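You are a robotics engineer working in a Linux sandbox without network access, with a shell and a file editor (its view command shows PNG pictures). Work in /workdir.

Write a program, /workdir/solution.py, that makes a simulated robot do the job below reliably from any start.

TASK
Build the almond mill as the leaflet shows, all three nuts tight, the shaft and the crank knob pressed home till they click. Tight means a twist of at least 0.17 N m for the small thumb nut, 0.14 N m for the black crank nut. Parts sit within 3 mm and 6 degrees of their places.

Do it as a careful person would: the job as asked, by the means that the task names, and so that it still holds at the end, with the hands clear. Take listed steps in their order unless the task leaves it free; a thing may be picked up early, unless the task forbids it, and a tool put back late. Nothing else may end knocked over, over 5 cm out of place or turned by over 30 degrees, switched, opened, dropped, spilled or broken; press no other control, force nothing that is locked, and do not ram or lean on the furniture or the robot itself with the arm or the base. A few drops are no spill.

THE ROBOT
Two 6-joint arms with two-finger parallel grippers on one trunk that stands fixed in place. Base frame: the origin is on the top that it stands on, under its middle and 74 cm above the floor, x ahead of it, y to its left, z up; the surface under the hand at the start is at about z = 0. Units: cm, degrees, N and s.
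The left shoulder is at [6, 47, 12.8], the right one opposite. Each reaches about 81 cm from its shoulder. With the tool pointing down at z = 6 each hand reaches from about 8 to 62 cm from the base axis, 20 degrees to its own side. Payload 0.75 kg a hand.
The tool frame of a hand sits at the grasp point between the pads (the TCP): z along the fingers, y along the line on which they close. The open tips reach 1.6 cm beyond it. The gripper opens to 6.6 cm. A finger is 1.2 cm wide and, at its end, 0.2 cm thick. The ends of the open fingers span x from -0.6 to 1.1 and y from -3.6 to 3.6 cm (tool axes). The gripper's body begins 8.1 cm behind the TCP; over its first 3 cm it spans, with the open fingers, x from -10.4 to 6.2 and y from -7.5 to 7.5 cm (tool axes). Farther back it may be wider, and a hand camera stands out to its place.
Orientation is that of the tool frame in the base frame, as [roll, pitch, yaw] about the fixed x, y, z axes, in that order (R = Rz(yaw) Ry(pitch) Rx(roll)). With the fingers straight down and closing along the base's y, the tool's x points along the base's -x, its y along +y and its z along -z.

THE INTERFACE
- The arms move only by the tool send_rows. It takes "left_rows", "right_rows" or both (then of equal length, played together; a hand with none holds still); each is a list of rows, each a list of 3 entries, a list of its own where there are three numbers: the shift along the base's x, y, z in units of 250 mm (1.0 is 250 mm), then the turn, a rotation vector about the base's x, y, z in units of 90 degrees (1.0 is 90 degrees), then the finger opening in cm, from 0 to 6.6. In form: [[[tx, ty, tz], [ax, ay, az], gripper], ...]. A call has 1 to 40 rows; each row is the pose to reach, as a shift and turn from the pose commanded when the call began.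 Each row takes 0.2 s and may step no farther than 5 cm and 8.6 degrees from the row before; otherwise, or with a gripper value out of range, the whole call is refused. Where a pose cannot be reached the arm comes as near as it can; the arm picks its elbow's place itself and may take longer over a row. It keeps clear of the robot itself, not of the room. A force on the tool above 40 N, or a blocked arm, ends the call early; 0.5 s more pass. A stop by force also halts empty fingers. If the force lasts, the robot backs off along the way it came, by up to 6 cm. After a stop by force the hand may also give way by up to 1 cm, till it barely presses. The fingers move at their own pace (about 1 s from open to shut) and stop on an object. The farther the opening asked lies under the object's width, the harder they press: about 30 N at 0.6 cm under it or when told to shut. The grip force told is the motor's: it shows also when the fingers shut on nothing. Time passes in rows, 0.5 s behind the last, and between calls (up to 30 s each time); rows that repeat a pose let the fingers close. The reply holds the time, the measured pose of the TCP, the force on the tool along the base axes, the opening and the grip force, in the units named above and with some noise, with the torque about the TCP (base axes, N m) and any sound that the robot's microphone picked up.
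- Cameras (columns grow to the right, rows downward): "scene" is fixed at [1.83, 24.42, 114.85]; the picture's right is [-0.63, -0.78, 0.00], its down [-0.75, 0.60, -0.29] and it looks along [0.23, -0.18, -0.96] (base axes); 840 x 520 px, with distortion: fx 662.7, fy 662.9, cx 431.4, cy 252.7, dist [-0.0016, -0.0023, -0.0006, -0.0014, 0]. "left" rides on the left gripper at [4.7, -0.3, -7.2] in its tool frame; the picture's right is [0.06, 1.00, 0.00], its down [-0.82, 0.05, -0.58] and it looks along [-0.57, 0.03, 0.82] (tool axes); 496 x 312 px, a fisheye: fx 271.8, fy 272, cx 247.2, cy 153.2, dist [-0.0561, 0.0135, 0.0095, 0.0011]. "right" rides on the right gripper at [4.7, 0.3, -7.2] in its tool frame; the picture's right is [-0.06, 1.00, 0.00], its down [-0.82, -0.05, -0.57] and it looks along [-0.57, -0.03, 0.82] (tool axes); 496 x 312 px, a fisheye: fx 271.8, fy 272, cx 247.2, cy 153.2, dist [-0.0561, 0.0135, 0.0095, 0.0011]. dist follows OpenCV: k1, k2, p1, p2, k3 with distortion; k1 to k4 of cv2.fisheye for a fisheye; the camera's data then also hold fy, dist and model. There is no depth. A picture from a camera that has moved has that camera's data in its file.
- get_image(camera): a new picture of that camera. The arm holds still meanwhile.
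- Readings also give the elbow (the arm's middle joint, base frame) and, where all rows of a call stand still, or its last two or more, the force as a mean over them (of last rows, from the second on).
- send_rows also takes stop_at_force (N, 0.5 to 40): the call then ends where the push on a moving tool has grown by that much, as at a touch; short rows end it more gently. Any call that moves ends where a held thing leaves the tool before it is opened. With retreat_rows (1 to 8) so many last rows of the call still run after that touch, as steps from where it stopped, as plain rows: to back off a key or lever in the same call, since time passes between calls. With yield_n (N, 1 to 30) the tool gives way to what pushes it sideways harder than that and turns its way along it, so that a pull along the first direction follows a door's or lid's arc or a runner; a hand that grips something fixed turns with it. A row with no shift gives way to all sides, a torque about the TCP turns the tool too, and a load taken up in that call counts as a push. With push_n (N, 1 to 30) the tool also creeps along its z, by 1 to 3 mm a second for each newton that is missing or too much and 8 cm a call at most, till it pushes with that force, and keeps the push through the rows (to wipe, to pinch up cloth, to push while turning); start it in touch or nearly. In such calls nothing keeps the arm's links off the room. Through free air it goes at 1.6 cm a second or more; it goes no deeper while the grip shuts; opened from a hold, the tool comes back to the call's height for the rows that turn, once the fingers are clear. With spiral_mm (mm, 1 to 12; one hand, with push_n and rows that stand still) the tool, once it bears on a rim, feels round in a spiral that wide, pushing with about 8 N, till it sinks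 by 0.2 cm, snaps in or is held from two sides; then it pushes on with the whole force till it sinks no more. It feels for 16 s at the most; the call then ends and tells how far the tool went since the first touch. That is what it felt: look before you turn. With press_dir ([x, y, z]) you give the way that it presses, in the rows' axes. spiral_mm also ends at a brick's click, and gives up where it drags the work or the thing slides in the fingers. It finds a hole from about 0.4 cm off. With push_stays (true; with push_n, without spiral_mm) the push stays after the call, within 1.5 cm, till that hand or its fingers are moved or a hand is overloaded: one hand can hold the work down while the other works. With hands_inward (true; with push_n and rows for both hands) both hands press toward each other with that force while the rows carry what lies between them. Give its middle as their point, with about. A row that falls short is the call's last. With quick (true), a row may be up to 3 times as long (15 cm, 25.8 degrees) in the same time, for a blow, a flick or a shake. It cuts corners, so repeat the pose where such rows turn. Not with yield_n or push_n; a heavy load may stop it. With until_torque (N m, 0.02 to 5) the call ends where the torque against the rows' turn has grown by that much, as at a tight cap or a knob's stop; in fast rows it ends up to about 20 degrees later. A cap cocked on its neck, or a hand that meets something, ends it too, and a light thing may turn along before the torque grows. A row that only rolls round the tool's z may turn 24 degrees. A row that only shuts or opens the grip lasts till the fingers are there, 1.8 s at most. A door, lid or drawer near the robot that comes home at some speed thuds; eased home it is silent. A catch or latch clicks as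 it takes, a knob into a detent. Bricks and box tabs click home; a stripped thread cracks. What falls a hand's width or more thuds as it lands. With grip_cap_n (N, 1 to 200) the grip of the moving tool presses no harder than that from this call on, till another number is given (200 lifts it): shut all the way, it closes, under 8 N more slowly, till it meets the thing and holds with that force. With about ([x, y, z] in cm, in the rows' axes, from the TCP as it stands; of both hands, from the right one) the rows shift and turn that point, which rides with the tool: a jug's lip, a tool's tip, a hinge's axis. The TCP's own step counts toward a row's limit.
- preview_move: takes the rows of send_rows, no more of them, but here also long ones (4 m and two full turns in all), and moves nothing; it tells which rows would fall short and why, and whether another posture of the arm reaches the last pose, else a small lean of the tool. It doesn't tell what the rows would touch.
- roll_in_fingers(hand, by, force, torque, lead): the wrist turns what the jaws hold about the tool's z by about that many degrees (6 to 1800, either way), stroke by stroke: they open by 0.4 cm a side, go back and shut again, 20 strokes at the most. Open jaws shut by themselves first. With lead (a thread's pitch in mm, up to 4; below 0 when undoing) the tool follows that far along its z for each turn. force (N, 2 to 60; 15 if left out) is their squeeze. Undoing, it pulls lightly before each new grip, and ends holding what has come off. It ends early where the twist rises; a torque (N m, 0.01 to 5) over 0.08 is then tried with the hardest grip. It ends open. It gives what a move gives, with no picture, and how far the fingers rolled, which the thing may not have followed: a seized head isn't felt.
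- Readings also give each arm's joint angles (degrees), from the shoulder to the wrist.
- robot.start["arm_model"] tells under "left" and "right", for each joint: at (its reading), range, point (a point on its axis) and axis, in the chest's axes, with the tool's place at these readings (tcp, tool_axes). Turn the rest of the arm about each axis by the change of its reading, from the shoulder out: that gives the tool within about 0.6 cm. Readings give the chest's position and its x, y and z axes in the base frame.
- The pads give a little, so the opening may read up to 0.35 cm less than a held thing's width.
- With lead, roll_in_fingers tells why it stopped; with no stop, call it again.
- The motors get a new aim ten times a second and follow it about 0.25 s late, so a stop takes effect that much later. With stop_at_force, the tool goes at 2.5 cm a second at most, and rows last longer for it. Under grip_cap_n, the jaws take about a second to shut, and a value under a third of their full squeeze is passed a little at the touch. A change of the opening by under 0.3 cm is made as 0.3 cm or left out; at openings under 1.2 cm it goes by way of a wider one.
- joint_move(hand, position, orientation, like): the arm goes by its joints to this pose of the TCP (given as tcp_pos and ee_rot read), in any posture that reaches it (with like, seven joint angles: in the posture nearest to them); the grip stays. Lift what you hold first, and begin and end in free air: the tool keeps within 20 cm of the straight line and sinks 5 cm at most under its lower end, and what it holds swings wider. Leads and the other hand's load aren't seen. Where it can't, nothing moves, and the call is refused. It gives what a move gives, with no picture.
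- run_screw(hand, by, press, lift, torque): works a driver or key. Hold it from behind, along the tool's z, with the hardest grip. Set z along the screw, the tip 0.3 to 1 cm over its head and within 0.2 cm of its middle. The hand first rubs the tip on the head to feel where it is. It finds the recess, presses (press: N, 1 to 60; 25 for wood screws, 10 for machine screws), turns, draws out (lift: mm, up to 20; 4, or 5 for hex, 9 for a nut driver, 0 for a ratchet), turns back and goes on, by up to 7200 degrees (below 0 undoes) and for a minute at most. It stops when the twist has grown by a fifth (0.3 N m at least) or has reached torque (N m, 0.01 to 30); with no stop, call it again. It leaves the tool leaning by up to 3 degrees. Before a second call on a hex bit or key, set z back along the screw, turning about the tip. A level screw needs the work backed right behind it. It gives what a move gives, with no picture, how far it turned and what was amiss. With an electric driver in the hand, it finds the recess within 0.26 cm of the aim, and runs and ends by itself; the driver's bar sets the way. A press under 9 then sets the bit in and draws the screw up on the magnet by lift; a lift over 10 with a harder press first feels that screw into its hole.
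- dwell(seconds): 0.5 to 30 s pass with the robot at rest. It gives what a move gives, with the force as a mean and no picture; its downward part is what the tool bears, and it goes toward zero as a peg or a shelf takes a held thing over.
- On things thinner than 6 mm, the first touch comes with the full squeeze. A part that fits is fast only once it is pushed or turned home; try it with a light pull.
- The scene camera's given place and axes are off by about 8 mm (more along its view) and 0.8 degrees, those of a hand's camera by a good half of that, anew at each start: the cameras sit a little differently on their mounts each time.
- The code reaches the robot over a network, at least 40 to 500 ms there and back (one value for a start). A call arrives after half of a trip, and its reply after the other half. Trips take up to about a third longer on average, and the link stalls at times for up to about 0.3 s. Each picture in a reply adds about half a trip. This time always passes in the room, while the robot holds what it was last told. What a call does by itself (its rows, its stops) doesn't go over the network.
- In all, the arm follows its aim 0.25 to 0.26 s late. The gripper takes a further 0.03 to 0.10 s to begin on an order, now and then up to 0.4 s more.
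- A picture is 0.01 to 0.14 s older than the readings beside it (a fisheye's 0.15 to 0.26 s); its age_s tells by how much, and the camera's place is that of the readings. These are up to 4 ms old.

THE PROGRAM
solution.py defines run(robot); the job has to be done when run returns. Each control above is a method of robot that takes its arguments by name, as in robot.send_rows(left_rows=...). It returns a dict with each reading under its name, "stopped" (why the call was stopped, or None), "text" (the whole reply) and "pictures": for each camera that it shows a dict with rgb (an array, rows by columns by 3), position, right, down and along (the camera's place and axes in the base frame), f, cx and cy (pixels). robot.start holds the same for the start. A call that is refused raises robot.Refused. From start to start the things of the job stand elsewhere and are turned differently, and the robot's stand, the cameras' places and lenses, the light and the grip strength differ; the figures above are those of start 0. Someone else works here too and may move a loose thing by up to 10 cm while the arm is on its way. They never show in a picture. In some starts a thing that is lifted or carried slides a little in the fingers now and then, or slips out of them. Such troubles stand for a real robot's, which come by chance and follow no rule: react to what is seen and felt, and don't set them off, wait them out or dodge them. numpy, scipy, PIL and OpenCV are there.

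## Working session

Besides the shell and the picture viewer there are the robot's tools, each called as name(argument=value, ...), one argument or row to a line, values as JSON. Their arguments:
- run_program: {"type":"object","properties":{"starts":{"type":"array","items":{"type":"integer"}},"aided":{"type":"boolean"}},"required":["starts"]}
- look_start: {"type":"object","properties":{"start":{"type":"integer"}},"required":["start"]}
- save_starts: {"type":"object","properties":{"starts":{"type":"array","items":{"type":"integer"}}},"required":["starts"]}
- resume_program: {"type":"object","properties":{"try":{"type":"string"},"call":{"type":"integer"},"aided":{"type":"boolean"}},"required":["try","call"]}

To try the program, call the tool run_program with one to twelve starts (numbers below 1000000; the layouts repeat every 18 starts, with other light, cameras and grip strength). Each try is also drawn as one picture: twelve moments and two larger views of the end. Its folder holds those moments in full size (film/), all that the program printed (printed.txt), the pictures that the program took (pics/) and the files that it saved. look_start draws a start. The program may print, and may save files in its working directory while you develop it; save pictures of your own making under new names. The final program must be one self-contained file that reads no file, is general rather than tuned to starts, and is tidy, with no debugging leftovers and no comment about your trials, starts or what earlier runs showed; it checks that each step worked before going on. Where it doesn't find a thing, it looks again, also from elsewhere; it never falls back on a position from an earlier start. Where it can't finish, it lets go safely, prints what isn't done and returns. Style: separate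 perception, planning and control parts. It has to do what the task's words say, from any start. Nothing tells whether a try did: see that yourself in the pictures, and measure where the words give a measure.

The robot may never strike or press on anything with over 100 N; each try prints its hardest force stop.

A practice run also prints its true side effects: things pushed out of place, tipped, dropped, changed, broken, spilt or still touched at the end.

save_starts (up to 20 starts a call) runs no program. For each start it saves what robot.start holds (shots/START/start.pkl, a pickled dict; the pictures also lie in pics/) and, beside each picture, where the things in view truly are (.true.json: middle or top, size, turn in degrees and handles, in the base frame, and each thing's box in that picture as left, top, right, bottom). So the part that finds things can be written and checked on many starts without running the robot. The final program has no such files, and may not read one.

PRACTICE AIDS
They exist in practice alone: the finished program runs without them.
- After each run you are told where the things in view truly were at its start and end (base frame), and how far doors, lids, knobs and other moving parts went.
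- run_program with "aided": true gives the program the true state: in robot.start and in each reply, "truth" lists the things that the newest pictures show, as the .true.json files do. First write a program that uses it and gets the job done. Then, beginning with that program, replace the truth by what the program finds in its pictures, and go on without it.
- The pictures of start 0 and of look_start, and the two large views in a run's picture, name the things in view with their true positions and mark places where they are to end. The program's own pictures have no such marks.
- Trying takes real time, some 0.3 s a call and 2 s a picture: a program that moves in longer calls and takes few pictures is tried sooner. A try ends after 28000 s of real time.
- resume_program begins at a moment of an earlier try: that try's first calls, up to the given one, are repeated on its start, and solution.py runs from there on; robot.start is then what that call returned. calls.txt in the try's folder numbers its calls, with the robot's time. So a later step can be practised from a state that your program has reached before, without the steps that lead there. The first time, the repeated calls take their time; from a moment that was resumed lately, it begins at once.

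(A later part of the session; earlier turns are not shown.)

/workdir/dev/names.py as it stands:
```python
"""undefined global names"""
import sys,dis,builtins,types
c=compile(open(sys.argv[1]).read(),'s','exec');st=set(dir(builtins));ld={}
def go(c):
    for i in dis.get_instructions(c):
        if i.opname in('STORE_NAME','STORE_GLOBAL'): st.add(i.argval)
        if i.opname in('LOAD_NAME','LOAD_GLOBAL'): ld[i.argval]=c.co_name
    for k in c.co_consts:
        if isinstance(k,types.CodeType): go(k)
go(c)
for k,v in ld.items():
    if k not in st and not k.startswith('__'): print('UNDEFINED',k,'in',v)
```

```bash
cd /workdir/dev; ls; wc -l src/*; cat mk.sh; cat harness.py
```

```text
all.py
ba005.pkl
cal0.pkl
cal0.py
cal2.py
caltest.py
cam.py
crop.py
dims.py
dims2.py
e1.py
e2.py
e3.py
e4.py
fing.py
fing2.py
harness.py
lib0.py
load.py
mk.sh
mont.py
names.py
plantest.py
rec.py
s1.txt
s2.txt
servo2.py
servofit.py
sfm1.py
sfm2.py
sfm3.py
src
survey_opt.py
t.py
tracks005.pkl
x0.py
x1.py
x2.py
x3.py
x4.py
x5.py
x6.py
  123 src/00_geometry.py
  157 src/10_solids.py
   87 src/15_arm.py
  139 src/17_parts.py
   44 src/18_leaflet.py
  291 src/20_view.py
  135 src/22_calibrate.py
  194 src/24_table.py
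  177 src/30_plan.py
  224 src/40_control.py
  123 src/45_skills.py
  288 src/50_job.py
 1982 total
#!/bin/bash
cd /workdir/dev; cat src/*.py "$@" > ../solution.py; python3 names.py ../solution.py; date

# ---- development harness ----
import pickle as _pk, time as _time, os as _os
np.set_printoptions(precision=2,suppress=True,linewidth=170)
_LOG=open('log.txt','w'); _N=[0]; TRUTH=[]
def log(*a): print('[%d]'%_N[0],*a,file=_LOG,flush=True)
_call=Link.call
def _c(self,control,**k):
    r=_call(self,control,**k); _N[0]+=1
    if r.get('truth'): TRUTH[:]=r['truth']
    if control!='get_image':
        h=k.get('hand') or ('left' if 'left_rows' in k else 'right')
        extra=[l for l in r['text'].split('\n') if not l.startswith(('left_','right_','chest','time_s','left joints','right joints'))]
        log('   .',control[:4],h[0],len(k.get(h+'_rows',())),{a:b for a,b in k.items() if 'rows' not in a and a!='hand'} or '','t',r['time_s'],r[h+'_tcp_pos'],'F',r[h+'_wrist_force'],'Tz',r[h+'_ft_torque'][2],'w',r[h+'_gripper_width'],r[h+'_grip_force'],*extra)
    return r
Link.call=_c
_vi=View.__init__
def _v(self,picture,calibration,*a):
    _vi(self,picture,calibration,*a); self.n=_N[0]
    _pk.dump((picture,calibration.joints,calibration.mount,calibration.kinematics and calibration.kinematics.sign,a,list(TRUTH)),open('v%d.pkl'%_N[0],'wb'))
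View.__init__=_v
def truth(kind,near=None):
    c=[t for t in TRUTH if t['name']==kind.name]
    if not c: return None
    t=min(c,key=lambda t:norm(np.array(t['centre'])-near[:3,3]) if near is not None else 0)
    return t['centre'],t['yaw'],t['tilt']
def show(kind,pose): return '%s yaw %.1f tilt %.1f'%(apply(pose,(0,-.8,2.35) if kind is DRAWER else kind.shape.middle),yaw_of(pose),tilt_of(pose))
_li=Link.__init__
def _l(self,robot):
    _li(self,robot)
    if 'arm_model' not in self.readings: log('no arm model');self.readings['arm_model']=_pk.load(open('/workdir/shots/0/start.pkl','rb'))['arm_model']
    TRUTH[:]=robot.start.get('truth') or []
Link.__init__=_l
_KINDS={k.name:k for k in list(globals().values()) if isinstance(k,Kind)}
def mark(view,kind,pose):
    with open('marks.pkl','ab') as f: _pk.dump((view.n,kind.name,pose),f)
_ARM=('ordered_opening','lead','bias','order','anchored')
def checkpoint(b):
    d=dict(time=b.link.readings['time_s'],tcp=b.link.readings['left_tcp_pos'],n=_N[0],done=len(b.done),away=b.hands.away,clutter=b.planner.clutter.heights,model=b.link.readings['arm_model'],
      things=[(t.kind.name,t.pose,t.fitted,t in b.mill.values(),t.kind.shape.low,t.kind.shape.high) for t in b.things],
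      arms={h:([getattr(a,k) for k in _ARM],a.calibration.joints,a.calibration.mount) for h,a in b.hands.arms.items()})
    _pk.dump(d,open('state_%02d_%d.pkl'%(len(b.done),_N[0]),'wb'));log('CHECKPOINT',len(b.done),'cpu %.0f'%_time.process_time(),_time.strftime('%H:%M:%S'))
def resume(b):
    import glob
    r=b.link.readings
    if r['time_s']<1: return False
    ds=[_pk.load(open(f,'rb')) for f in glob.glob('/workdir/runs/*/state_*.pkl')]
    d=min(ds,key=lambda d:norm(np.array(d['tcp'])-r['left_tcp_pos'])+abs(d['time']-r['time_s'])/50);_N[0]=d['n']
    log('RESUME',d['done'],d['time'],r['time_s'],d['tcp'],r['left_tcp_pos'])
    b.done[:]=LEAFLET[:d['done']];b.hands.away=d['away'];c=b.planner.clutter=Clutter.__new__(Clutter);c.heights=d['clutter']
    for n,p,f,m,lo,hi in d['things']:
        t=Thing(_KINDS.get(n) or Kind(n,SILVER,Shape(block(lo[0],hi[0],lo[1],hi[1],lo[2],hi[2]))),p,f);b.things.append(t)
        if m: b.mill[t.kind]=t
        if n=='leaflet': b.scout.screens=[t]
    for h,(v,j,m) in d['arms'].items():
        a=b.hands.arms[h];a.calibration.joints,a.calibration.mount=j,m
        for k,x in zip(_ARM,v): setattr(a,k,x)
    b.go_on();return True
```

```bash
cd /workdir/dev; cat src/00_geometry.py src/10_solids.py src/15_arm.py
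```

```text
"""Builds the almond mill of the leaflet with two soft arms and their hand cameras.

The file has five parts: geometry and models, perception, planning, control, and the job.
Lengths are in cm, angles in degrees, and poses are 4 x 4 matrices in the robot's base frame.
"""
import itertools
from dataclasses import dataclass, field
from functools import cached_property

import cv2
import numpy as np
from scipy.ndimage import map_coordinates
from scipy.optimize import least_squares, linear_sum_assignment
from scipy.spatial import ConvexHull
from scipy.spatial.transform import Rotation

# ======================================================================================
# GEOMETRY AND MODELS
# ======================================================================================

HANDS = ("left", "right")
UP = np.array([0.0, 0.0, 1.0])
DOWN = np.diag([-1.0, 1.0, -1.0, 1.0])


def first(option):
    return option[0]


def shift(x=0.0, y=0.0, z=0.0):
    pose = np.eye(4)
    pose[:3, 3] = x, y, z
    return pose


def _turn(angle, i, j):
    pose = np.eye(4)
    c, s = np.cos(np.radians(angle)), np.sin(np.radians(angle))
    pose[i, i], pose[i, j], pose[j, i], pose[j, j] = c, -s, s, c
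    return pose


def turn_x(angle):
    return _turn(angle, 1, 2)


def turn_y(angle):
    return _turn(angle, 2, 0)


def turn_z(angle):
    return _turn(angle, 0, 1)


def make_pose(position, rotation):
    pose = np.eye(4)
    pose[:3, :3], pose[:3, 3] = rotation, position
    return pose


def inverse(pose):
    return make_pose(-pose[:3, :3].T @ pose[:3, 3], pose[:3, :3].T)


def apply(pose, points):
    return np.asarray(points, float) @ pose[:3, :3].T + pose[:3, 3]


def twist(six):
    """The pose made of a shift and a rotation vector."""
    return make_pose(six[:3], cv2.Rodrigues(np.radians(np.asarray(six[3:], float)))[0])


def rotation_between(start, end):
    return Rotation.from_matrix(end[:3, :3] @ start[:3, :3].T).as_rotvec(degrees=True)


def blend(start, end, share):
    turned = twist([0, 0, 0, *(rotation_between(start, end) * share)]) @ start
    return make_pose(start[:3, 3] + share * (end[:3, 3] - start[:3, 3]), turned[:3, :3])


def raised(pose, height):
    return shift(z=height) @ pose


def heading(vector):
    return float(np.degrees(np.arctan2(vector[1], vector[0])))


def yaw_of(pose):
    return heading(pose[:3, 0])


def tilt_of(pose):
    return float(np.degrees(np.arccos(np.clip(pose[2, 2], -1, 1))))


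def upright(position, yaw=0.0):
    return shift(*position) @ turn_z(yaw)


def wrap(angle, period=360.0):
    return (angle + period / 2) % period - period / 2


def norm(vectors):
    return np.linalg.norm(vectors, axis=-1)


def unit(vectors):
    return vectors / np.maximum(norm(vectors), 1e-9)[..., None]


def flat_distance(a, b):
    return float(norm(a[:2, 3] - b[:2, 3]))


def circle(radius, count, z=0.0):
    angles = np.arange(count) * 2 * np.pi / count
    return np.c_[radius * np.cos(angles), radius * np.sin(angles), np.full(count, z)]


class Prism:
    """A polygon drawn up from one height to another, with round holes (x, y, radius)."""

    def __init__(self, corners, bottom, top, holes=()):
        self.corners = np.array(corners, float)
        self.bottom, self.top, self.holes = bottom, top, holes
        self.sides = np.roll(self.corners, -1, 0) - self.corners

    def edges(self, eye, spacing):
        """Points along the edges, and the edges' directions there."""
        lines, rings = [], []
        for corner, side in zip(self.corners, self.sides):
            lines.append(((*corner, self.bottom), (*corner, self.top)))
            lines += [((*corner, z), (*(corner + side), z)) for z in (self.bottom, self.top)]
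        for x, y, radius in self.holes:
            rings += [((x, y, z), radius) for z in (self.bottom, self.top)]
        return _sample_edges(lines, rings, spacing)

    def crossings(self, origins, rays):
        """Distances at which the rays meet each face; NaN where they miss it."""
        offset = self.corners[None] - origins[:, None, :2]
        across = rays[:, 0:1] * self.sides[:, 1] - rays[:, 1:2] * self.sides[:, 0] + 1e-12
        far = (offset[..., 0] * self.sides[:, 1] - offset[..., 1] * self.sides[:, 0]) / across
        along = (offset[..., 0] * rays[:, 1:2] - offset[..., 1] * rays[:, 0:1]) / across
        z = origins[:, 2:] + far * rays[:, 2:]
        hit = (along >= 0) & (along <= 1) & (z >= self.bottom) & (z <= self.top)
        found = [np.where(hit, far, np.nan)]
        for level in (self.bottom, self.top):
            far = (level - origins[:, 2:]) / (rays[:, 2:] + 1e-12)
            inside = self._covers(origins[:, :2] + far * rays[:, :2])
            found.append(np.where(inside[:, None], far, np.nan))
        return np.hstack(found)

    def _covers(self, points):
        offset = points[:, None] - self.corners[None]
        share = offset[..., 1] / (self.sides[:, 1] + 1e-12)
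        crossed = (share >= 0) & (share < 1) & (offset[..., 0] < share * self.sides[:, 0])
        inside = crossed.sum(1) % 2 == 1
        for x, y, radius in self.holes:
            inside &= norm(points - (x, y)) > radius
        return inside

    def hull(self):
        return np.array([(*c, z) for c in self.corners for z in (self.bottom, self.top)])

    def excess(self, points):
        """How far the points lie outside the bounding box, along each of its axes."""
        hull = self.hull()
        return np.maximum(hull.min(0) - points, points - hull.max(0))


class Lathe:
    """A closed profile of (radius, height) points, turned about an upright axis."""

    def __init__(self, profile, x=0.0, y=0.0):
        self.profile = np.array(profile, float)
        self.centre = np.array([x, y, 0.0])
        self.steps = np.roll(self.profile, -1, 0) - self.profile

    def edges(self, eye, spacing):
        """Points along the rims and along the outline seen from the eye, with directions."""
        eye = eye - self.centre
        lines = []
        for (r, z), (dr, dz) in zip(self.profile, self.steps):
            if abs(dz) < 0.1 or r + dr / 2 < 0.01:
                continue
            cosine = (r + dr / dz * (eye[2] - z)) / max(norm(eye[:2]), 1e-6)
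            for side in (-1, 1) if abs(cosine) < 1 else ():
                angle = np.arctan2(eye[1], eye[0]) + side * np.arccos(cosine)
                out = np.array([np.cos(angle), np.sin(angle), 0.0])
                start = self.centre + out * r + UP * z
                lines.append((start, start + out * dr + UP * dz))
        rings = [(self.centre + UP * z, r) for r, z in self.profile if r > 0]
        return _sample_edges(lines, rings, spacing)

    def crossings(self, origins, rays):
        """Distances at which the rays meet each face; NaN where they miss it."""
        origins = origins - self.centre
        found = []
        for (r, z), (dr, dz) in zip(self.profile, self.steps):
            if r + dr / 2 < 0.01:
                continue
            if abs(dz) < 1e-6:
                far = (z - origins[:, 2]) / (rays[:, 2] + 1e-12)
                share = (norm(origins[:, :2] + far[:, None] * rays[:, :2]) - r) / dr
                found.append(np.where((share >= 0) & (share <= 1), far, np.nan))
                continue
            radius, growth = r + dr / dz * (origins[:, 2] - z), dr / dz * rays[:, 2]
            a = (rays[:, :2] ** 2).sum(1) - growth ** 2 + 1e-12
            b = (rays[:, :2] * origins[:, :2]).sum(1) - radius * growth
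            square = b * b - a * ((origins[:, :2] ** 2).sum(1) - radius ** 2)
            for sign in (-1, 1):
                far = (sign * np.sqrt(np.abs(square)) - b) / a
                share = (origins[:, 2] + far * rays[:, 2] - z) / dz
                found.append(np.where((square > 0) & (share >= 0) & (share <= 1), far, np.nan))
        return np.array(found).T

    def hull(self):
        return np.vstack([circle(r, 12, z) for r, z in self.profile]) + self.centre

    def excess(self, points):
        """How far the points lie outside the bounding cylinder, across and along it."""
        (radius, top), bottom = self.profile.max(0), self.profile[:, 1].min()
        return np.c_[norm(points[:, :2] - self.centre[:2]) - radius,
                     np.maximum(bottom - points[:, 2], points[:, 2] - top)]


def _sample_edges(lines, rings, spacing):
    points, directions = [], []
    for start, end in np.array(lines, float).reshape(-1, 2, 3):
        count = max(1, int(norm(end - start) / spacing))
        points.append(start + (end - start) * ((np.arange(count) + 0.5) / count)[:, None])
        directions.append(np.tile(unit(end - start), (count, 1)))
    for centre, radius in rings:
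        out = circle(1.0, max(8, int(2 * np.pi * radius / spacing)))
        points.append(centre + out * radius)
        directions.append(np.c_[-out[:, 1], out[:, 0], out[:, 2]])
    return np.vstack(points), np.vstack(directions)


def block(x0, x1, y0, y1, bottom, top, holes=()):
    return Prism([(x0, y0), (x1, y0), (x1, y1), (x0, y1)], bottom, top, holes)


class Shape:
    """Solids that make up one part; its origin is in the middle of its foot."""

    def __init__(self, *solids):
        self.solids = solids
        self.hull = np.vstack([solid.hull() for solid in solids])
        self.low, self.high = self.hull.min(0), self.hull.max(0)
        self.middle = (self.low + self.high) / 2
        self.radius = float(norm(self.hull[:, :2]).max())
        self.height = float(self.high[2])

    def edges(self, eye, spacing):
        points, directions = zip(*(solid.edges(eye, spacing) for solid in self.solids))
        return np.vstack(points), np.vstack(directions)

    def hides(self, points, eye):
        """Which of the points the shape keeps from the eye's sight."""
        rays, reach = unit(eye - points), norm(eye - points)
        hidden = np.zeros(len(points), bool)
        near = norm(np.cross(self.middle - points, rays)) < norm(self.high - self.middle)
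        for solid in self.solids:
            test = np.flatnonzero(near & ~hidden)
            if len(test):
                far = solid.crossings(points[test], rays[test])
                hidden[test] = ((far > 0.06) & (far < reach[test, None])).any(1)
        return hidden

    def clearance(self, points):
        """Each point's distance from the shape's rough bounds; below zero inside them."""
        excesses = (solid.excess(points) for solid in self.solids)
        return np.min([norm(np.maximum(e, 0)) + np.minimum(e.max(1), 0) for e in excesses], 0)


class Kinematics:
    """One arm's geometry. Its six angles: waist, shoulder, elbow, roll, pitch and twist."""

    def __init__(self, model, chest):
        points, at = np.array(model["point"]), model["at"]
        self.sign = float(np.sign(model["axis"][0][2]))
        self.shoulder = points[1] + chest
        upper = points[3] - points[1]
        self.upper, self.fore = norm(upper), norm(points[5] - points[3])
        self.hand = norm(np.array(model["tcp"]) - points[5])
        outward = turn_z(self.sign * at[0])[:3, 0]
        self.crook = heading((upper[2], upper @ outward)) - at[1]
        self.limits = np.array(model["range"])[[0, 1, 3, 4, 5, 6]]
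        self.camera = np.array([4.75, 0.3 * self.sign, -7.15])

    def angles(self, readings):
        sign = self.sign
        return np.array(readings)[[0, 1, 3, 4, 5, 6]] * (sign, 1, 1, sign, 1, sign)

    def elbow(self, angles):
        lean = turn_z(angles[0]) @ turn_y(angles[1] + self.crook)
        return self.shoulder + lean[:3, 2] * self.upper

    def overhang(self, angles):
        """How far the upper arm stands out sideways beyond its shoulder."""
        waist, lean = np.radians(angles[:2])
        return (np.sign(self.shoulder[1]) * self.upper * np.sin(lean) * np.sin(waist)
                + 4.6 * abs(np.cos(waist)) + 1.5 * abs(np.sin(waist)))

    def wrist(self, pose):
        """The way from the shoulder to the wrist for a tool pose."""
        return pose[:3, 3] - pose[:3, 2] * self.hand - self.shoulder

    def forward(self, angles):
        forearm = turn_z(angles[0]) @ turn_y(angles[1] + angles[2]) @ shift(z=self.fore)
        wrist = turn_z(angles[3]) @ turn_y(angles[4]) @ turn_z(angles[5])
        return shift(*self.elbow(angles)) @ forearm @ wrist @ shift(z=self.hand)

    def solve(self, pose):
        """The angles for a tool pose, elbow up and wrist bent down; None out of reach."""
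        wrist = self.wrist(pose)
        span, a, b = norm(wrist), self.upper, self.fore
        if not 5 < span < a + b:
            return None
        waist, lean = heading(wrist), heading((wrist[2], norm(wrist[:2])))
        upper = lean - np.degrees(np.arccos((a * a + span * span - b * b) / (2 * a * span)))
        fore = lean + np.degrees(np.arccos((b * b + span * span - a * a) / (2 * b * span)))
        rest = (turn_z(waist) @ turn_y(fore))[:3, :3].T @ pose[:3, :3]
        return np.array([waist, upper - self.crook, fore - upper + self.crook,
                         heading(rest[:, 2]), tilt_of(rest), heading((-rest[2, 0], rest[2, 1]))])


# One finger in the tool's axes, with y counted outward from its pad: its blade, its root,
# and the three edges that its own camera sees against the background.
FINGER_BLADE = [(-0.2, 0, 1.6), (0.92, 0, 1.6), (-0.2, 0.17, 1.6), (0.92, 0.17, 1.6),
                (-2.25, 0.6, -4.2), (-2.25, 2.6, -4.2), (2.3, 0.65, -4.2), (2.1, 2.6, -4.2),
                (1.75, 2.05, -2.5)]
FINGER_ROOT = [(x, y, z) for y in (0.65, 2.62)
               for x, z in ((2.2, -3.9), (2.7, -4.45), (2.8, -5.2), (2.3, -7.0), (-2.1, -7.0),
                            (-2.5, -5.0), (-2.25, -4.0))]
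FINGER_EDGES = [((1.71, 2.01, -2.5), (0.89, 0.17, 1.6)), ((0.89, 0.01, 1.6), (-0.06, 0, 1.6)),
                ((-0.06, 0, 1.6), (-2.21, 0.6, -4.2))]
FINGER_HULLS = [ConvexHull(points).equations for points in (FINGER_BLADE, FINGER_ROOT)]
PAD = np.array([0.3, 0.0, 1.0])
WIDEST = 6.6

# The hand behind the fingers as boxes (x, y and z ranges): rail, motor, and the two cameras.
HAND_BOXES = [((-2.6, 2.3), (-7.5, 7.5), (-11.3, -8.1)), ((-3.4, 2.0), (-2.2, 2.2), (-21, -12)),
              ((2.8, 6.2), (-1.2, 1.2), (-9.0, -6.9)), ((-10.6, -3.4), (-2.3, 2.3), (-13, -9.6))]


def _grid(box, step):
    axes = [np.linspace(low, high, int(np.ceil((high - low) / step)) + 1) for low, high in box]
    return np.array(list(itertools.product(*axes)))


HAND_POINTS = np.vstack([_grid(box, 1.8) for box in HAND_BOXES])
FINGER_POINTS = np.vstack([np.linspace(FINGER_BLADE[tip], FINGER_BLADE[root], 6)
                           for tip, root in ((0, 4), (1, 6), (2, 5), (3, 7))] + [FINGER_ROOT])


def both_fingers(points, opening):
    """Points of one finger as those of both, in the tool's axes."""
    points = np.array(points, float) + (0, opening / 2, 0)
    return np.concatenate([points, points * (1, -1, 1)])
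```

```bash
cd /workdir/dev; cat src/17_parts.py src/18_leaflet.py src/20_view.py
```

```text
@dataclass(frozen=True)
class Grip:
    """A way to hold a part: where the pads meet it, and how the tool stands there."""

    point: tuple
    width: float
    yaw: float = 0.0
    lean: float = 0.0
    spare: float = 1.6

    @property
    def opening(self):
        return min(WIDEST, self.width + self.spare)

    def tool(self, tilt):
        """The tool's pose in the part's axes, tilted about the line on which it closes."""
        sink = 0.6 * np.cos(np.radians(tilt)) + 0.55 * abs(np.sin(np.radians(tilt))) - 0.6
        return (shift(*self.point) @ turn_z(self.yaw) @ turn_x(self.lean) @ shift(z=sink)
                @ turn_y(-tilt) @ DOWN @ shift(*-PAD))


@dataclass(frozen=True)
class Kind:
    """A kind of thing. period: the turn after which it looks the same; 0 if it is round."""

    name: str
    look: tuple
    shape: Shape
    period: float = 0
    grips: tuple = ()


def _base_shape():
    front = [(4.3, 4.3), (4.84, 4.3), (4.84, 4.78), (5.76, 4.78), (5.76, 4.3), (6.3, 4.3),
             (6.3, 6.3), (4.3, 6.3)]
    back = front + [(4.3, 5.76), (4.78, 5.76), (4.78, 4.84), (4.3, 4.84)]
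    posts = [Prism(np.array(back if y > 0 else front) * (x, y), 1.6, 6.6)
             for x in (-1, 1) for y in (-1, 1)]
    studs = [Lathe([(0, 6.6), (0.29, 6.6), (0.29, 8.85), (0, 8.85)], a, a) for a in (-5.5, 5.5)]
    return Shape(block(-7.72, 7.72, -7.72, 7.72, 0.35, 1.6), *posts, *studs)


def _drawer_shape():
    walls = [(-4.1, -4.7), (-3.6, -4.7), (-3.6, 5.0), (3.6, 5.0), (3.6, -4.7), (4.1, -4.7),
             (4.1, 5.5), (-4.1, 5.5)]
    return Shape(Prism(walls, 0, 4.0), block(-4.1, 4.1, -5.5, -4.7, 0, 4.7),
                 block(-3.6, 3.6, -4.7, 5.0, 0, 0.5))


def _flanged(bore, neck, neck_height, radius, height):
    return Shape(Lathe([(bore, 0), (neck, 0), (neck, neck_height), (radius, neck_height),
                        (radius, height), (bore, height)]))


def _tube(bore, radius, bottom, top):
    return Lathe([(bore, bottom), (radius, bottom), (radius, top), (bore, top)])


def _both_ways(point, width, yaw=0.0, lean=0.0, spare=1.6):
    return Grip(point, width, yaw, lean, spare), Grip(point, width, yaw + 180, -lean, spare)


# Looks from above: how much lighter, redder and yellower than the table.
BLACK, SILVER, GREEN = (-0.6, 0, -0.04), (0.1, 0, -0.02), (-0.5, -0.33, 0)
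BRASS, COPPER = (-0.28, 0.18, 0.65), (-0.3, 0.33, 0.45)
BEECH, WALNUT = (-0.4, 0.24, 0.35), (-0.85, 0.2, 0.18)

BASE = Kind("mill base", BLACK, _base_shape(), 360)
PANEL = Kind("side panel", BEECH, Shape(block(-4.7, 4.7, -0.4, 0.4, 0, 5.0)), 180,
             _both_ways((0, 0, 3.8), 0.8, spare=1.3))
DRAWER = Kind("meal drawer", BEECH, _drawer_shape(), 360, _both_ways((0, -5.1, 3.8), 0.8))
DECK = Kind("green deck plate", GREEN,
            Shape(block(-6.7, 6.7, -6.7, 6.7, 0, 1.0,
                        [(5.5, 5.5, 0.33), (-5.5, -5.5, 0.33), (0, 0, 1.85)]),
                  _tube(2.36, 2.89, 1.0, 2.2), _tube(0.42, 0.86, 1.0, 1.6)), 180,
            (Grip((0, 0, 1.8), 5.8, -45),))
THUMB_NUT = Kind("small thumb nut", BRASS, _flanged(0.3, 0.6, 0.58, 1.23, 1.5),
                 grips=(Grip((-0.3, 0, 1.0), 2.5),))
SHAFT = Kind("mill shaft", SILVER, Shape(Lathe([(0, 0), (0.39, 0), (0.39, 11.3), (0.28, 11.5), (0, 11.5)])),
             grips=(Grip((0, 0, 4.5), 0.8, spare=2.0),))
CONE = Kind("cone burr", BLACK,
            Shape(Lathe([(0.44, 0), (1.4, 0), (0.9, 1.2), (0.9, 2.1), (0.44, 2.1)])),
            grips=(Grip((0, 0, 1.9), 1.8),))
RING = Kind("ring burr", BLACK, Shape(_tube(1.73, 2.28, 0, 2.2)), grips=(Grip((0, 0, 1.95), 4.6),))
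WORM = Kind("feed worm", SILVER,
            Shape(Lathe([(0.44, 0.05), (1.0, 0.05), (1.0, 2.0), (0.85, 2.2), (0.44, 2.2)])),
            grips=(Grip((0, 0, 1.4), 2.0),))
HOPPER = Kind("copper hopper", COPPER,
              Shape(Lathe([(2.37, 0), (2.68, 0), (2.68, 1.37), (4.6, 4.22), (4.6, 4.8),
                           (4.23, 4.8), (4.23, 4.28), (2.37, 1.41)])),
              grips=_both_ways((0, 4.42, 4.7), 0.37))
BRIDGE = Kind("black bridge", BLACK,
              Shape(block(-5.27, 5.27, -1.2, 1.2, 0.58, 1.3, [(0, 0, 0.75)]),
                    block(-5.27, -4.78, -1.2, 1.2, 0, 0.58), block(4.78, 5.27, -1.2, 1.2, 0, 0.58)),
              180, (Grip((0, 0, 1.05), 2.4),))
BUSH = Kind("brass bush", BRASS, _flanged(0.42, 0.68, 0.8, 1.18, 1.5), grips=(Grip((0, 0, 1.5), 2.4),))
CRANK = Kind("mill crank", SILVER,
             Shape(_tube(0.43, 1.14, 0, 1.17), block(0.9, 7.75, -0.7, 0.7, 0, 0.68),
                   Lathe([(0, 0.68), (0.34, 0.68), (0.34, 2.25), (0, 2.25)], 6.95)),
             360, _both_ways((2.3, 0, 0.75), 1.4))
SPACER = Kind("copper spacer", COPPER, Shape(_tube(0.47, 1.08, 0, 0.8)), grips=(Grip((0, 0, 0.75), 2.2),))
CRANK_NUT = Kind("black crank nut", BLACK, _flanged(0.4, 0.78, 0.58, 1.38, 1.45),
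                 grips=(Grip((-0.3, 0, 1.0), 2.8),))
KNOB = Kind("crank knob", WALNUT,
            Shape(Lathe([(0, 0), (1.07, 0), (1.07, 1.6), (1.38, 2.07), (1.38, 3.08), (0.9, 3.6),
                         (0, 3.6)])),
            grips=(Grip((0, 0, 2.55), 2.8),))
RACK = Kind("panel rack", BEECH,
            Shape(*(block(-3.5, 3.5, a, b, 0, 1.4)
                    for a, b in ((-5.6, -4.53), (-3.47, -0.53), (0.53, 3.47), (4.53, 5.6)))), 180)
HOLDER = Kind("shaft holder", BEECH, Shape(_tube(0.48, 1.89, 0, 2.6)))
PEG = Kind("peg rest", BEECH, Shape(Lathe([(0, 0), (1.6, 0), (1.6, 0.4), (0.33, 0.4), (0.33, 1.15),
                                    (0, 1.15)])))
MAST = Kind("robot's mast", BLACK, Shape(_tube(0, 5.0, 0, 7), _tube(0, 3.5, 7, 60)))
STAND = Kind("arm's stand", BLACK, Shape(_tube(0, 10.3, 0, 2), _tube(0, 6.5, 2, 18)))

# Rests are found together with the parts that stand in them.
FULL_RACK = Kind("rack of panels", BEECH,
                 Shape(*RACK.shape.solids,
                       *(block(-4.7, 4.7, y - 0.4, y + 0.4, 0.4, 5.4) for y in (-4, 0, 4))), 180)
FULL_HOLDER = Kind("shaft in its holder", BEECH,
                   Shape(*HOLDER.shape.solids, _tube(0, 0.39, 0.4, 11.8)))
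CONTENTS = {FULL_RACK: [(RACK, shift())] + [(PANEL, shift(0, y, 0.4)) for y in (-4, 0, 4)],
            FULL_HOLDER: [(HOLDER, shift()), (SHAFT, shift(z=0.4))]}


@dataclass(eq=False)
class Thing:
    """A thing on the table, where it was last seen."""

    kind: Kind
    pose: np.ndarray
    fitted: bool = False

    @property
    def body(self):
        return self.kind.shape, self.pose


@dataclass(frozen=True, eq=False)
class Step:
    """One step of the leaflet: a part, the part that guides it, and its seat in that one's axes.

    entry: the height above the seat at which the close fit begins.
    rise: the height above the seat at which the part is clear of the mill.
    """

    kind: Kind
    guide: Kind
    seat: np.ndarray
    entry: float
    rise: float
    clicks: bool = False
    torque: float = 0.0


def _on_shaft(kind, height, torque=0.0):
    entry = SHAFT.shape.height - height
    return Step(kind, SHAFT, shift(z=height), entry, entry, torque=torque)


LEAFLET = [
    Step(PANEL, BASE, upright((0, 5.3, 1.6)), 5.0, 5.0),
    Step(PANEL, BASE, upright((5.3, 0, 1.6), 90), 5.0, 5.0),
    Step(PANEL, BASE, upright((-5.3, 0, 1.6), 90), 5.0, 5.0),
    Step(DRAWER, BASE, shift(0, -0.75, 1.6), 5.0, 5.0),
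    Step(DECK, BASE, shift(z=6.6), 2.4, 2.4),
    Step(THUMB_NUT, DECK, shift(5.5, 5.5, 1.0), 1.4, 1.4, torque=0.17),
    Step(THUMB_NUT, DECK, shift(-5.5, -5.5, 1.0), 1.4, 1.4, torque=0.17),
    Step(SHAFT, DECK, shift(z=0.35), 1.25, 2.0, clicks=True),
    _on_shaft(CONE, 1.25),
    Step(RING, DECK, shift(z=1.0), 1.2, 10.9),
    _on_shaft(WORM, 3.35),
    Step(HOPPER, DECK, shift(z=2.2), 1.0, 9.7),
    Step(BRIDGE, SHAFT, shift(z=6.05), 4.9, 5.5),
    _on_shaft(BUSH, 6.55),
    _on_shaft(CRANK, 8.05),
    _on_shaft(SPACER, 9.25),
    _on_shaft(CRANK_NUT, 10.05, torque=0.14),
    Step(KNOB, CRANK, shift(6.95, 0, 0.7), 1.55, 1.55, clicks=True),
]


# ======================================================================================
# PERCEPTION
# ======================================================================================

EDGE_BINS = 8


@dataclass
class Calibration:
    """How an arm's joints and its camera truly sit, against what is read."""

    kinematics: Kinematics = None
    joints: np.ndarray = field(default_factory=lambda: np.zeros(6))
    mount: np.ndarray = field(default_factory=lambda: np.zeros(6))

    def correction(self, angles):
        """The pose that takes the tool from where it is read to where it is."""
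        if self.kinematics is None:
            return np.eye(4)
        forward = self.kinematics.forward
        return forward(angles + self.joints) @ inverse(forward(angles))


class View:
    """A picture, with the camera's place and, for a hand camera, the hand's state."""

    def __init__(self, picture, calibration, angles=None, read_tool=None, opening=None):
        self.rgb = picture["rgb"]
        self.size = np.array(self.rgb.shape[1::-1])
        self.focal = np.array([picture["f"], picture.get("fy", picture["f"])])
        self.centre = np.array([picture["cx"], picture["cy"]])
        self.distortion = np.array(picture.get("dist", np.zeros(5)), float)
        self.fisheye = picture.get("model") == "fisheye"
        axes = np.array([picture[name] for name in ("right", "down", "along")]).T
        place = picture["position"]
        if read_tool is not None:
            place = apply(read_tool, calibration.kinematics.camera)
        self.read_pose = make_pose(place, Rotation.from_matrix(axes).as_matrix())
        self.angles, self.read_tool, self.opening = angles, read_tool, opening
        self.calibrate(calibration)

    def calibrate(self, calibration):
        correction = calibration.correction(self.angles)
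        self.pose = correction @ self.read_pose @ twist(calibration.mount)
        self.eye = self.pose[:3, 3]
        self.tool = None if self.read_tool is None else correction @ self.read_tool

    def project(self, points):
        local = (points - self.eye) @ self.pose[:3, :3]
        k = self.distortion
        if self.fisheye:
            radius = np.maximum(norm(local[..., :2]), 1e-9)
            angle = np.arctan2(radius, local[..., 2])
            scale = angle * np.polyval([*k[::-1], 1], angle ** 2) / radius
            return local[..., :2] * scale[..., None] * self.focal + self.centre
        flat = local[..., :2] / np.maximum(local[..., 2:], 1e-3)
        square = (flat ** 2).sum(-1, keepdims=True)
        skew = 2 * (flat * k[[3, 2]]).sum(-1, keepdims=True)
        flat = flat * (1 + k[0] * square + k[1] * square ** 2 + skew) + square * k[[3, 2]]
        return flat * self.focal + self.centre

    def local_rays(self, pixels):
        flat = ((np.asarray(pixels, float) - self.centre) / self.focal).reshape(-1, 1, 2)
        lens = cv2.fisheye if self.fisheye else cv2
        flat = lens.undistortPoints(flat, np.eye(3), self.distortion).reshape(-1, 2)
        return unit(np.c_[flat, np.ones(len(flat))])

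    def rays(self, pixels):
        return self.local_rays(pixels) @ self.pose[:3, :3].T

    def on_level(self, pixels, z):
        rays = self.rays(pixels)
        return self.eye + rays * ((z - self.eye[2]) / np.minimum(rays[:, 2:], -1e-3))

    def scale(self, point):
        """Pixels for each cm at that point."""
        return self.focal[0] / norm(point - self.eye)

    def behind_fingers(self, points, margin=0.08):
        hidden = np.zeros(len(points), bool)
        if self.tool is None:
            return hidden
        local = apply(inverse(self.tool), np.vstack([self.eye, points]))
        for side, planes in itertools.product((-1, 1), FINGER_HULLS):
            mirrored = local * (1, side, 1) - (0, self.opening / 2, 0)
            heights = mirrored @ planes[:, :3].T + planes[:, 3] - margin
            slope = heights[1:] - heights[0] + 1e-12
            share = -heights[0] / slope
            enter = np.where(slope < 0, share, 0).max(1)
            leave = np.where(slope > 0, share, 1).min(1)
            hidden |= np.maximum(enter, 0) < np.minimum(leave, 1)
        return hidden

    def shows(self, points, margin=0.08):
        pixels = self.project(points)
        inside = ((pixels > 3) & (pixels < self.size - 4)).all(1)
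        return inside & ~self.behind_fingers(points, margin)

    @cached_property
    def clear(self):
        """Mask of the pixels that the fingers leave free."""
        columns, rows = np.meshgrid(*(np.arange(1.5, n, 4) for n in self.size))
        points = self.eye + 30 * self.rays(np.c_[columns.ravel(), rows.ravel()])
        free = ~self.behind_fingers(points, 0.15).reshape(rows.shape)
        return cv2.resize(free.astype(np.float32), tuple(self.size)) > 0.9

    def covered_by(self, things):
        """Mask of the pixels within the things' convex outlines."""
        mask = np.zeros(self.size[::-1], np.uint8)
        for shape, pose in (thing.body for thing in things):
            points = apply(pose, shape.edges(apply(inverse(pose), self.eye), 0.5)[0])
            points = points[unit(points - self.eye) @ self.pose[:3, 2] > 0.3]
            if len(points):
                cv2.fillConvexPoly(mask, cv2.convexHull(self.project(points).astype(np.int32)), 1)
        return mask > 0

    @cached_property
    def tones(self):
        """Log brightness and two log colour contrasts."""
        smooth = cv2.GaussianBlur(self.rgb.astype(np.float32), (0, 0), 0.7)
        red, green, blue = np.moveaxis(np.log(smooth + 20), 2, 0)
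        return np.dstack([(red + green + blue) / 3, red - green, (red + green) / 2 - blue])

    @cached_property
    def table_tones(self):
        samples = self.tones[self.clear][::7]
        return np.median(samples[samples[:, 0] > np.percentile(samples[:, 0], 25)], axis=0)

    @cached_property
    def gradients(self):
        return [cv2.Scharr(self.tones, cv2.CV_32F, *order) / 32 for order in ((1, 0), (0, 1))]

    @cached_property
    def faint(self):
        """The edge strength that is hardly told from the picture's grain."""
        strength = np.sqrt(sum((g ** 2).sum(2) for g in self.gradients))
        return max(0.012, 3.0 * float(np.percentile(strength[self.clear], 35)))

    @cached_property
    def edge_maps(self):
        """For each direction across an edge, how surely one runs through or by each pixel."""
        gx, gy = self.gradients
        total = (gx ** 2 + gy ** 2).sum(2) + 1e-9
        maps = []
        for angle in np.arange(EDGE_BINS) * np.pi / EDGE_BINS:
            c, s = float(np.cos(angle)), float(np.sin(angle))
            power = ((c * gx + s * gy) ** 2).sum(2)
            line = np.zeros((5, 5), np.uint8)
            dx, dy = round(2 * c), round(2 * s)
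            cv2.line(line, (2 - dx, 2 - dy), (2 + dx, 2 + dy), 1)
            crest = power / (cv2.dilate(power, line) + 1e-9)
            sharp = (np.sqrt(power) - np.sqrt(cv2.erode(power, line))) ** 2
            sure = sharp / (sharp + self.faint ** 2 / 2) * crest ** 2 * (power / total) ** 3
            maps.append(np.maximum(sure, 0.7 * cv2.dilate(sure, np.ones((3, 3), np.uint8))))
        return np.array(maps)

    def edges_across(self, pixels, normals, reach):
        """Offsets along each normal at which edges cross it, and how sure each is."""
        steps = np.arange(-reach - 1, reach + 1.1, 0.5)
        spots = (pixels[:, None] + normals[:, None] * steps[:, None]).astype(np.float32)
        along = (normals[:, None, ::-1] * (1, -1)).astype(np.float32)
        slope = sum(cv2.remap(g, spots + along * k, None, cv2.INTER_CUBIC) * n[:, None, None]
                    for g, n in zip(self.gradients, normals.T) for k in (-1, 0, 1))
        strength = norm(slope) / 3
        before, here, after = strength[:, :-2], strength[:, 1:-1], strength[:, 2:]
        peak = (here >= before) & (here > after)
        between = (before - after) / np.minimum(before - 2 * here + after, -1e-9) / 4
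        sure = here ** 2 / (here ** 2 + (1.5 * self.faint) ** 2)
        return steps[1:-1] + between * peak, sure * peak


@dataclass
class Outline:
    """The edges of a shape that a view shows: in the shape's axes and in the picture."""

    points: np.ndarray
    pixels: np.ndarray
    normals: np.ndarray


def outline(view, shape, pose, others=(), spacing=3.0):
    """The edges in sight; others are (shape, pose) pairs that may stand before them."""
    eye = apply(inverse(pose), view.eye)
    points, directions = shape.edges(eye, spacing / view.scale(apply(pose, shape.middle)))
    placed = apply(pose, points)
    keep = np.flatnonzero(view.shows(placed))
    for body, place in ((shape, pose), *others):
        back = inverse(place)
        keep = keep[~body.hides(apply(back, placed[keep]), apply(back, view.eye))]
    pixels = view.project(placed[keep])
    along = unit(view.project(apply(pose, points[keep] + 0.01 * directions[keep])) - pixels)
    return Outline(points[keep], pixels, along[:, ::-1] * (1, -1))


def edge_support(view, edges, moves):
    """The share of an outline that lies on edges, for each move (moves x points x 2)."""
    angles = np.arctan2(edges.normals[:, 1], edges.normals[:, 0])
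    bins = np.rint(angles / np.pi * EDGE_BINS).astype(int) % EDGE_BINS
    spots = np.clip(np.rint(edges.pixels + moves), 0, view.size - 1).astype(np.int32)
    return view.edge_maps[bins, spots[..., 1], spots[..., 0]].sum(-1) / (len(bins) + 8)


def pixel_motion(view, edges, pose, pivot):
    """How each outline point moves in the picture with the six motions about a pivot."""
    local = apply(inverse(pivot) @ pose, edges.points)
    moved = [apply(pivot @ twist(step), local) for step in np.eye(6) * 1e-3]
    return (view.project(np.array(moved)) - edges.pixels) / 1e-3


@dataclass
class Fit:
    """A pose found in pictures: the share of its edges seen there, and their number."""

    pose: np.ndarray
    support: float
    count: int


def refine(views, shape, pose, freedom, others=(), pivot=None, reach=4.0, carried=False):
    """Draws a shape onto the nearest edges of the views.

    freedom: how far the pose may be off, along and about the axes of the pivot, which is given
    in the shape's axes. A carried shape's pose is given in the tool's axes.
    """
    pivot = np.eye(4) if pivot is None else pivot
    stiffness = 1 / np.maximum(np.array(freedom, float), 1e-4) ** 2
    total, support, count = np.zeros(6), 0.0, 0
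    for widths in ((reach / 2, reach / 3, reach / 4), (1.0, 0.8, 0.7), (0.7, 0.6, 0.6)):
        rows = []
        for view in views:
            placed = view.tool @ pose if carried else pose
            edges = outline(view, shape, placed, others)
            if len(edges.points):
                motion = pixel_motion(view, edges, placed, placed @ pivot)
                rows.append(((motion * edges.normals).sum(2).T,
                             *view.edges_across(edges.pixels, edges.normals, np.ceil(reach))))
        if not rows:
            return Fit(pose, 0.0, 0)
        slopes, offsets, sure = (np.vstack(column) for column in zip(*rows))
        step = np.zeros(6)
        for width in np.repeat(widths, 3):
            belief = sure * np.exp(-0.5 * ((offsets - (slopes @ step)[:, None]) / width) ** 2)
            seen = belief.sum(1)
            aim = (belief * offsets).sum(1) / (seen + 1e-9)
            weighted = slopes.T * (seen / (seen + 0.25))
            step = np.linalg.solve(weighted @ slopes + np.diag(stiffness),
                                   weighted @ aim - stiffness * total)
        pose = pose @ pivot @ twist(step) @ inverse(pivot)
        total += step
        near = np.abs(offsets - (slopes @ step)[:, None]) < 1.1
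        count = len(slopes)
        support = float((sure * near).max(1).sum() / (count + 8))
    return Fit(pose, support, count)


def search(views, shape, poses, offsets, others=(), carried=False, keep=1):
    """The best few of the poses, each shifted by its best offset, with their support."""
    found = []
    for pose in poses:
        support, weight = np.zeros(len(offsets)), 1e-9
        for view in views:
            frame = view.tool if carried else np.eye(4)
            edges = outline(view, shape, frame @ pose, others, spacing=4.0)
            if len(edges.points):
                pivot = frame @ shift(*pose[:3, 3])
                moves = np.tensordot(offsets, pixel_motion(view, edges, frame @ pose, pivot)[:3], 1)
                support += edge_support(view, edges, moves) * len(edges.points)
                weight += len(edges.points)
        for _ in range(keep):
            best = support.argmax()
            found.append((support[best] / weight, shift(*offsets[best]) @ pose))
            support[norm(offsets - offsets[best]) < 0.25] = 0
    return sorted(found, key=lambda entry: -entry[0])[:keep]


def offsets_within(step, x=0.0, y=0.0, z=0.0):
    axes = [np.arange(-round(reach / step), round(reach / step) + 1) * step for reach in (x, y, z)]
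    return np.array(np.meshgrid(*axes)).reshape(3, -1).T


def locate(views, shape, pose, within, turn=0.0, others=(), lift=0.03, lean=0.05):
    """Finds a standing shape within some cm and some degrees of a pose."""
    step = 1.5 / max(view.scale(pose[:3, 3]) for view in views)
    count = int(np.ceil(np.radians(turn) * shape.radius / step / 2.5))
    poses = [pose @ turn_z(yaw) for yaw in np.linspace(-turn, turn, 2 * count + 1)]
    found = search(views, shape, poses, offsets_within(step, within, within), others, keep=2)
    freedom = (1, 1, lift, lean, lean, 5 if turn else 0)
    fits = [refine(views, shape, guess, freedom, others) for _, guess in found]
    return max(fits, key=lambda fit: fit.support)
```

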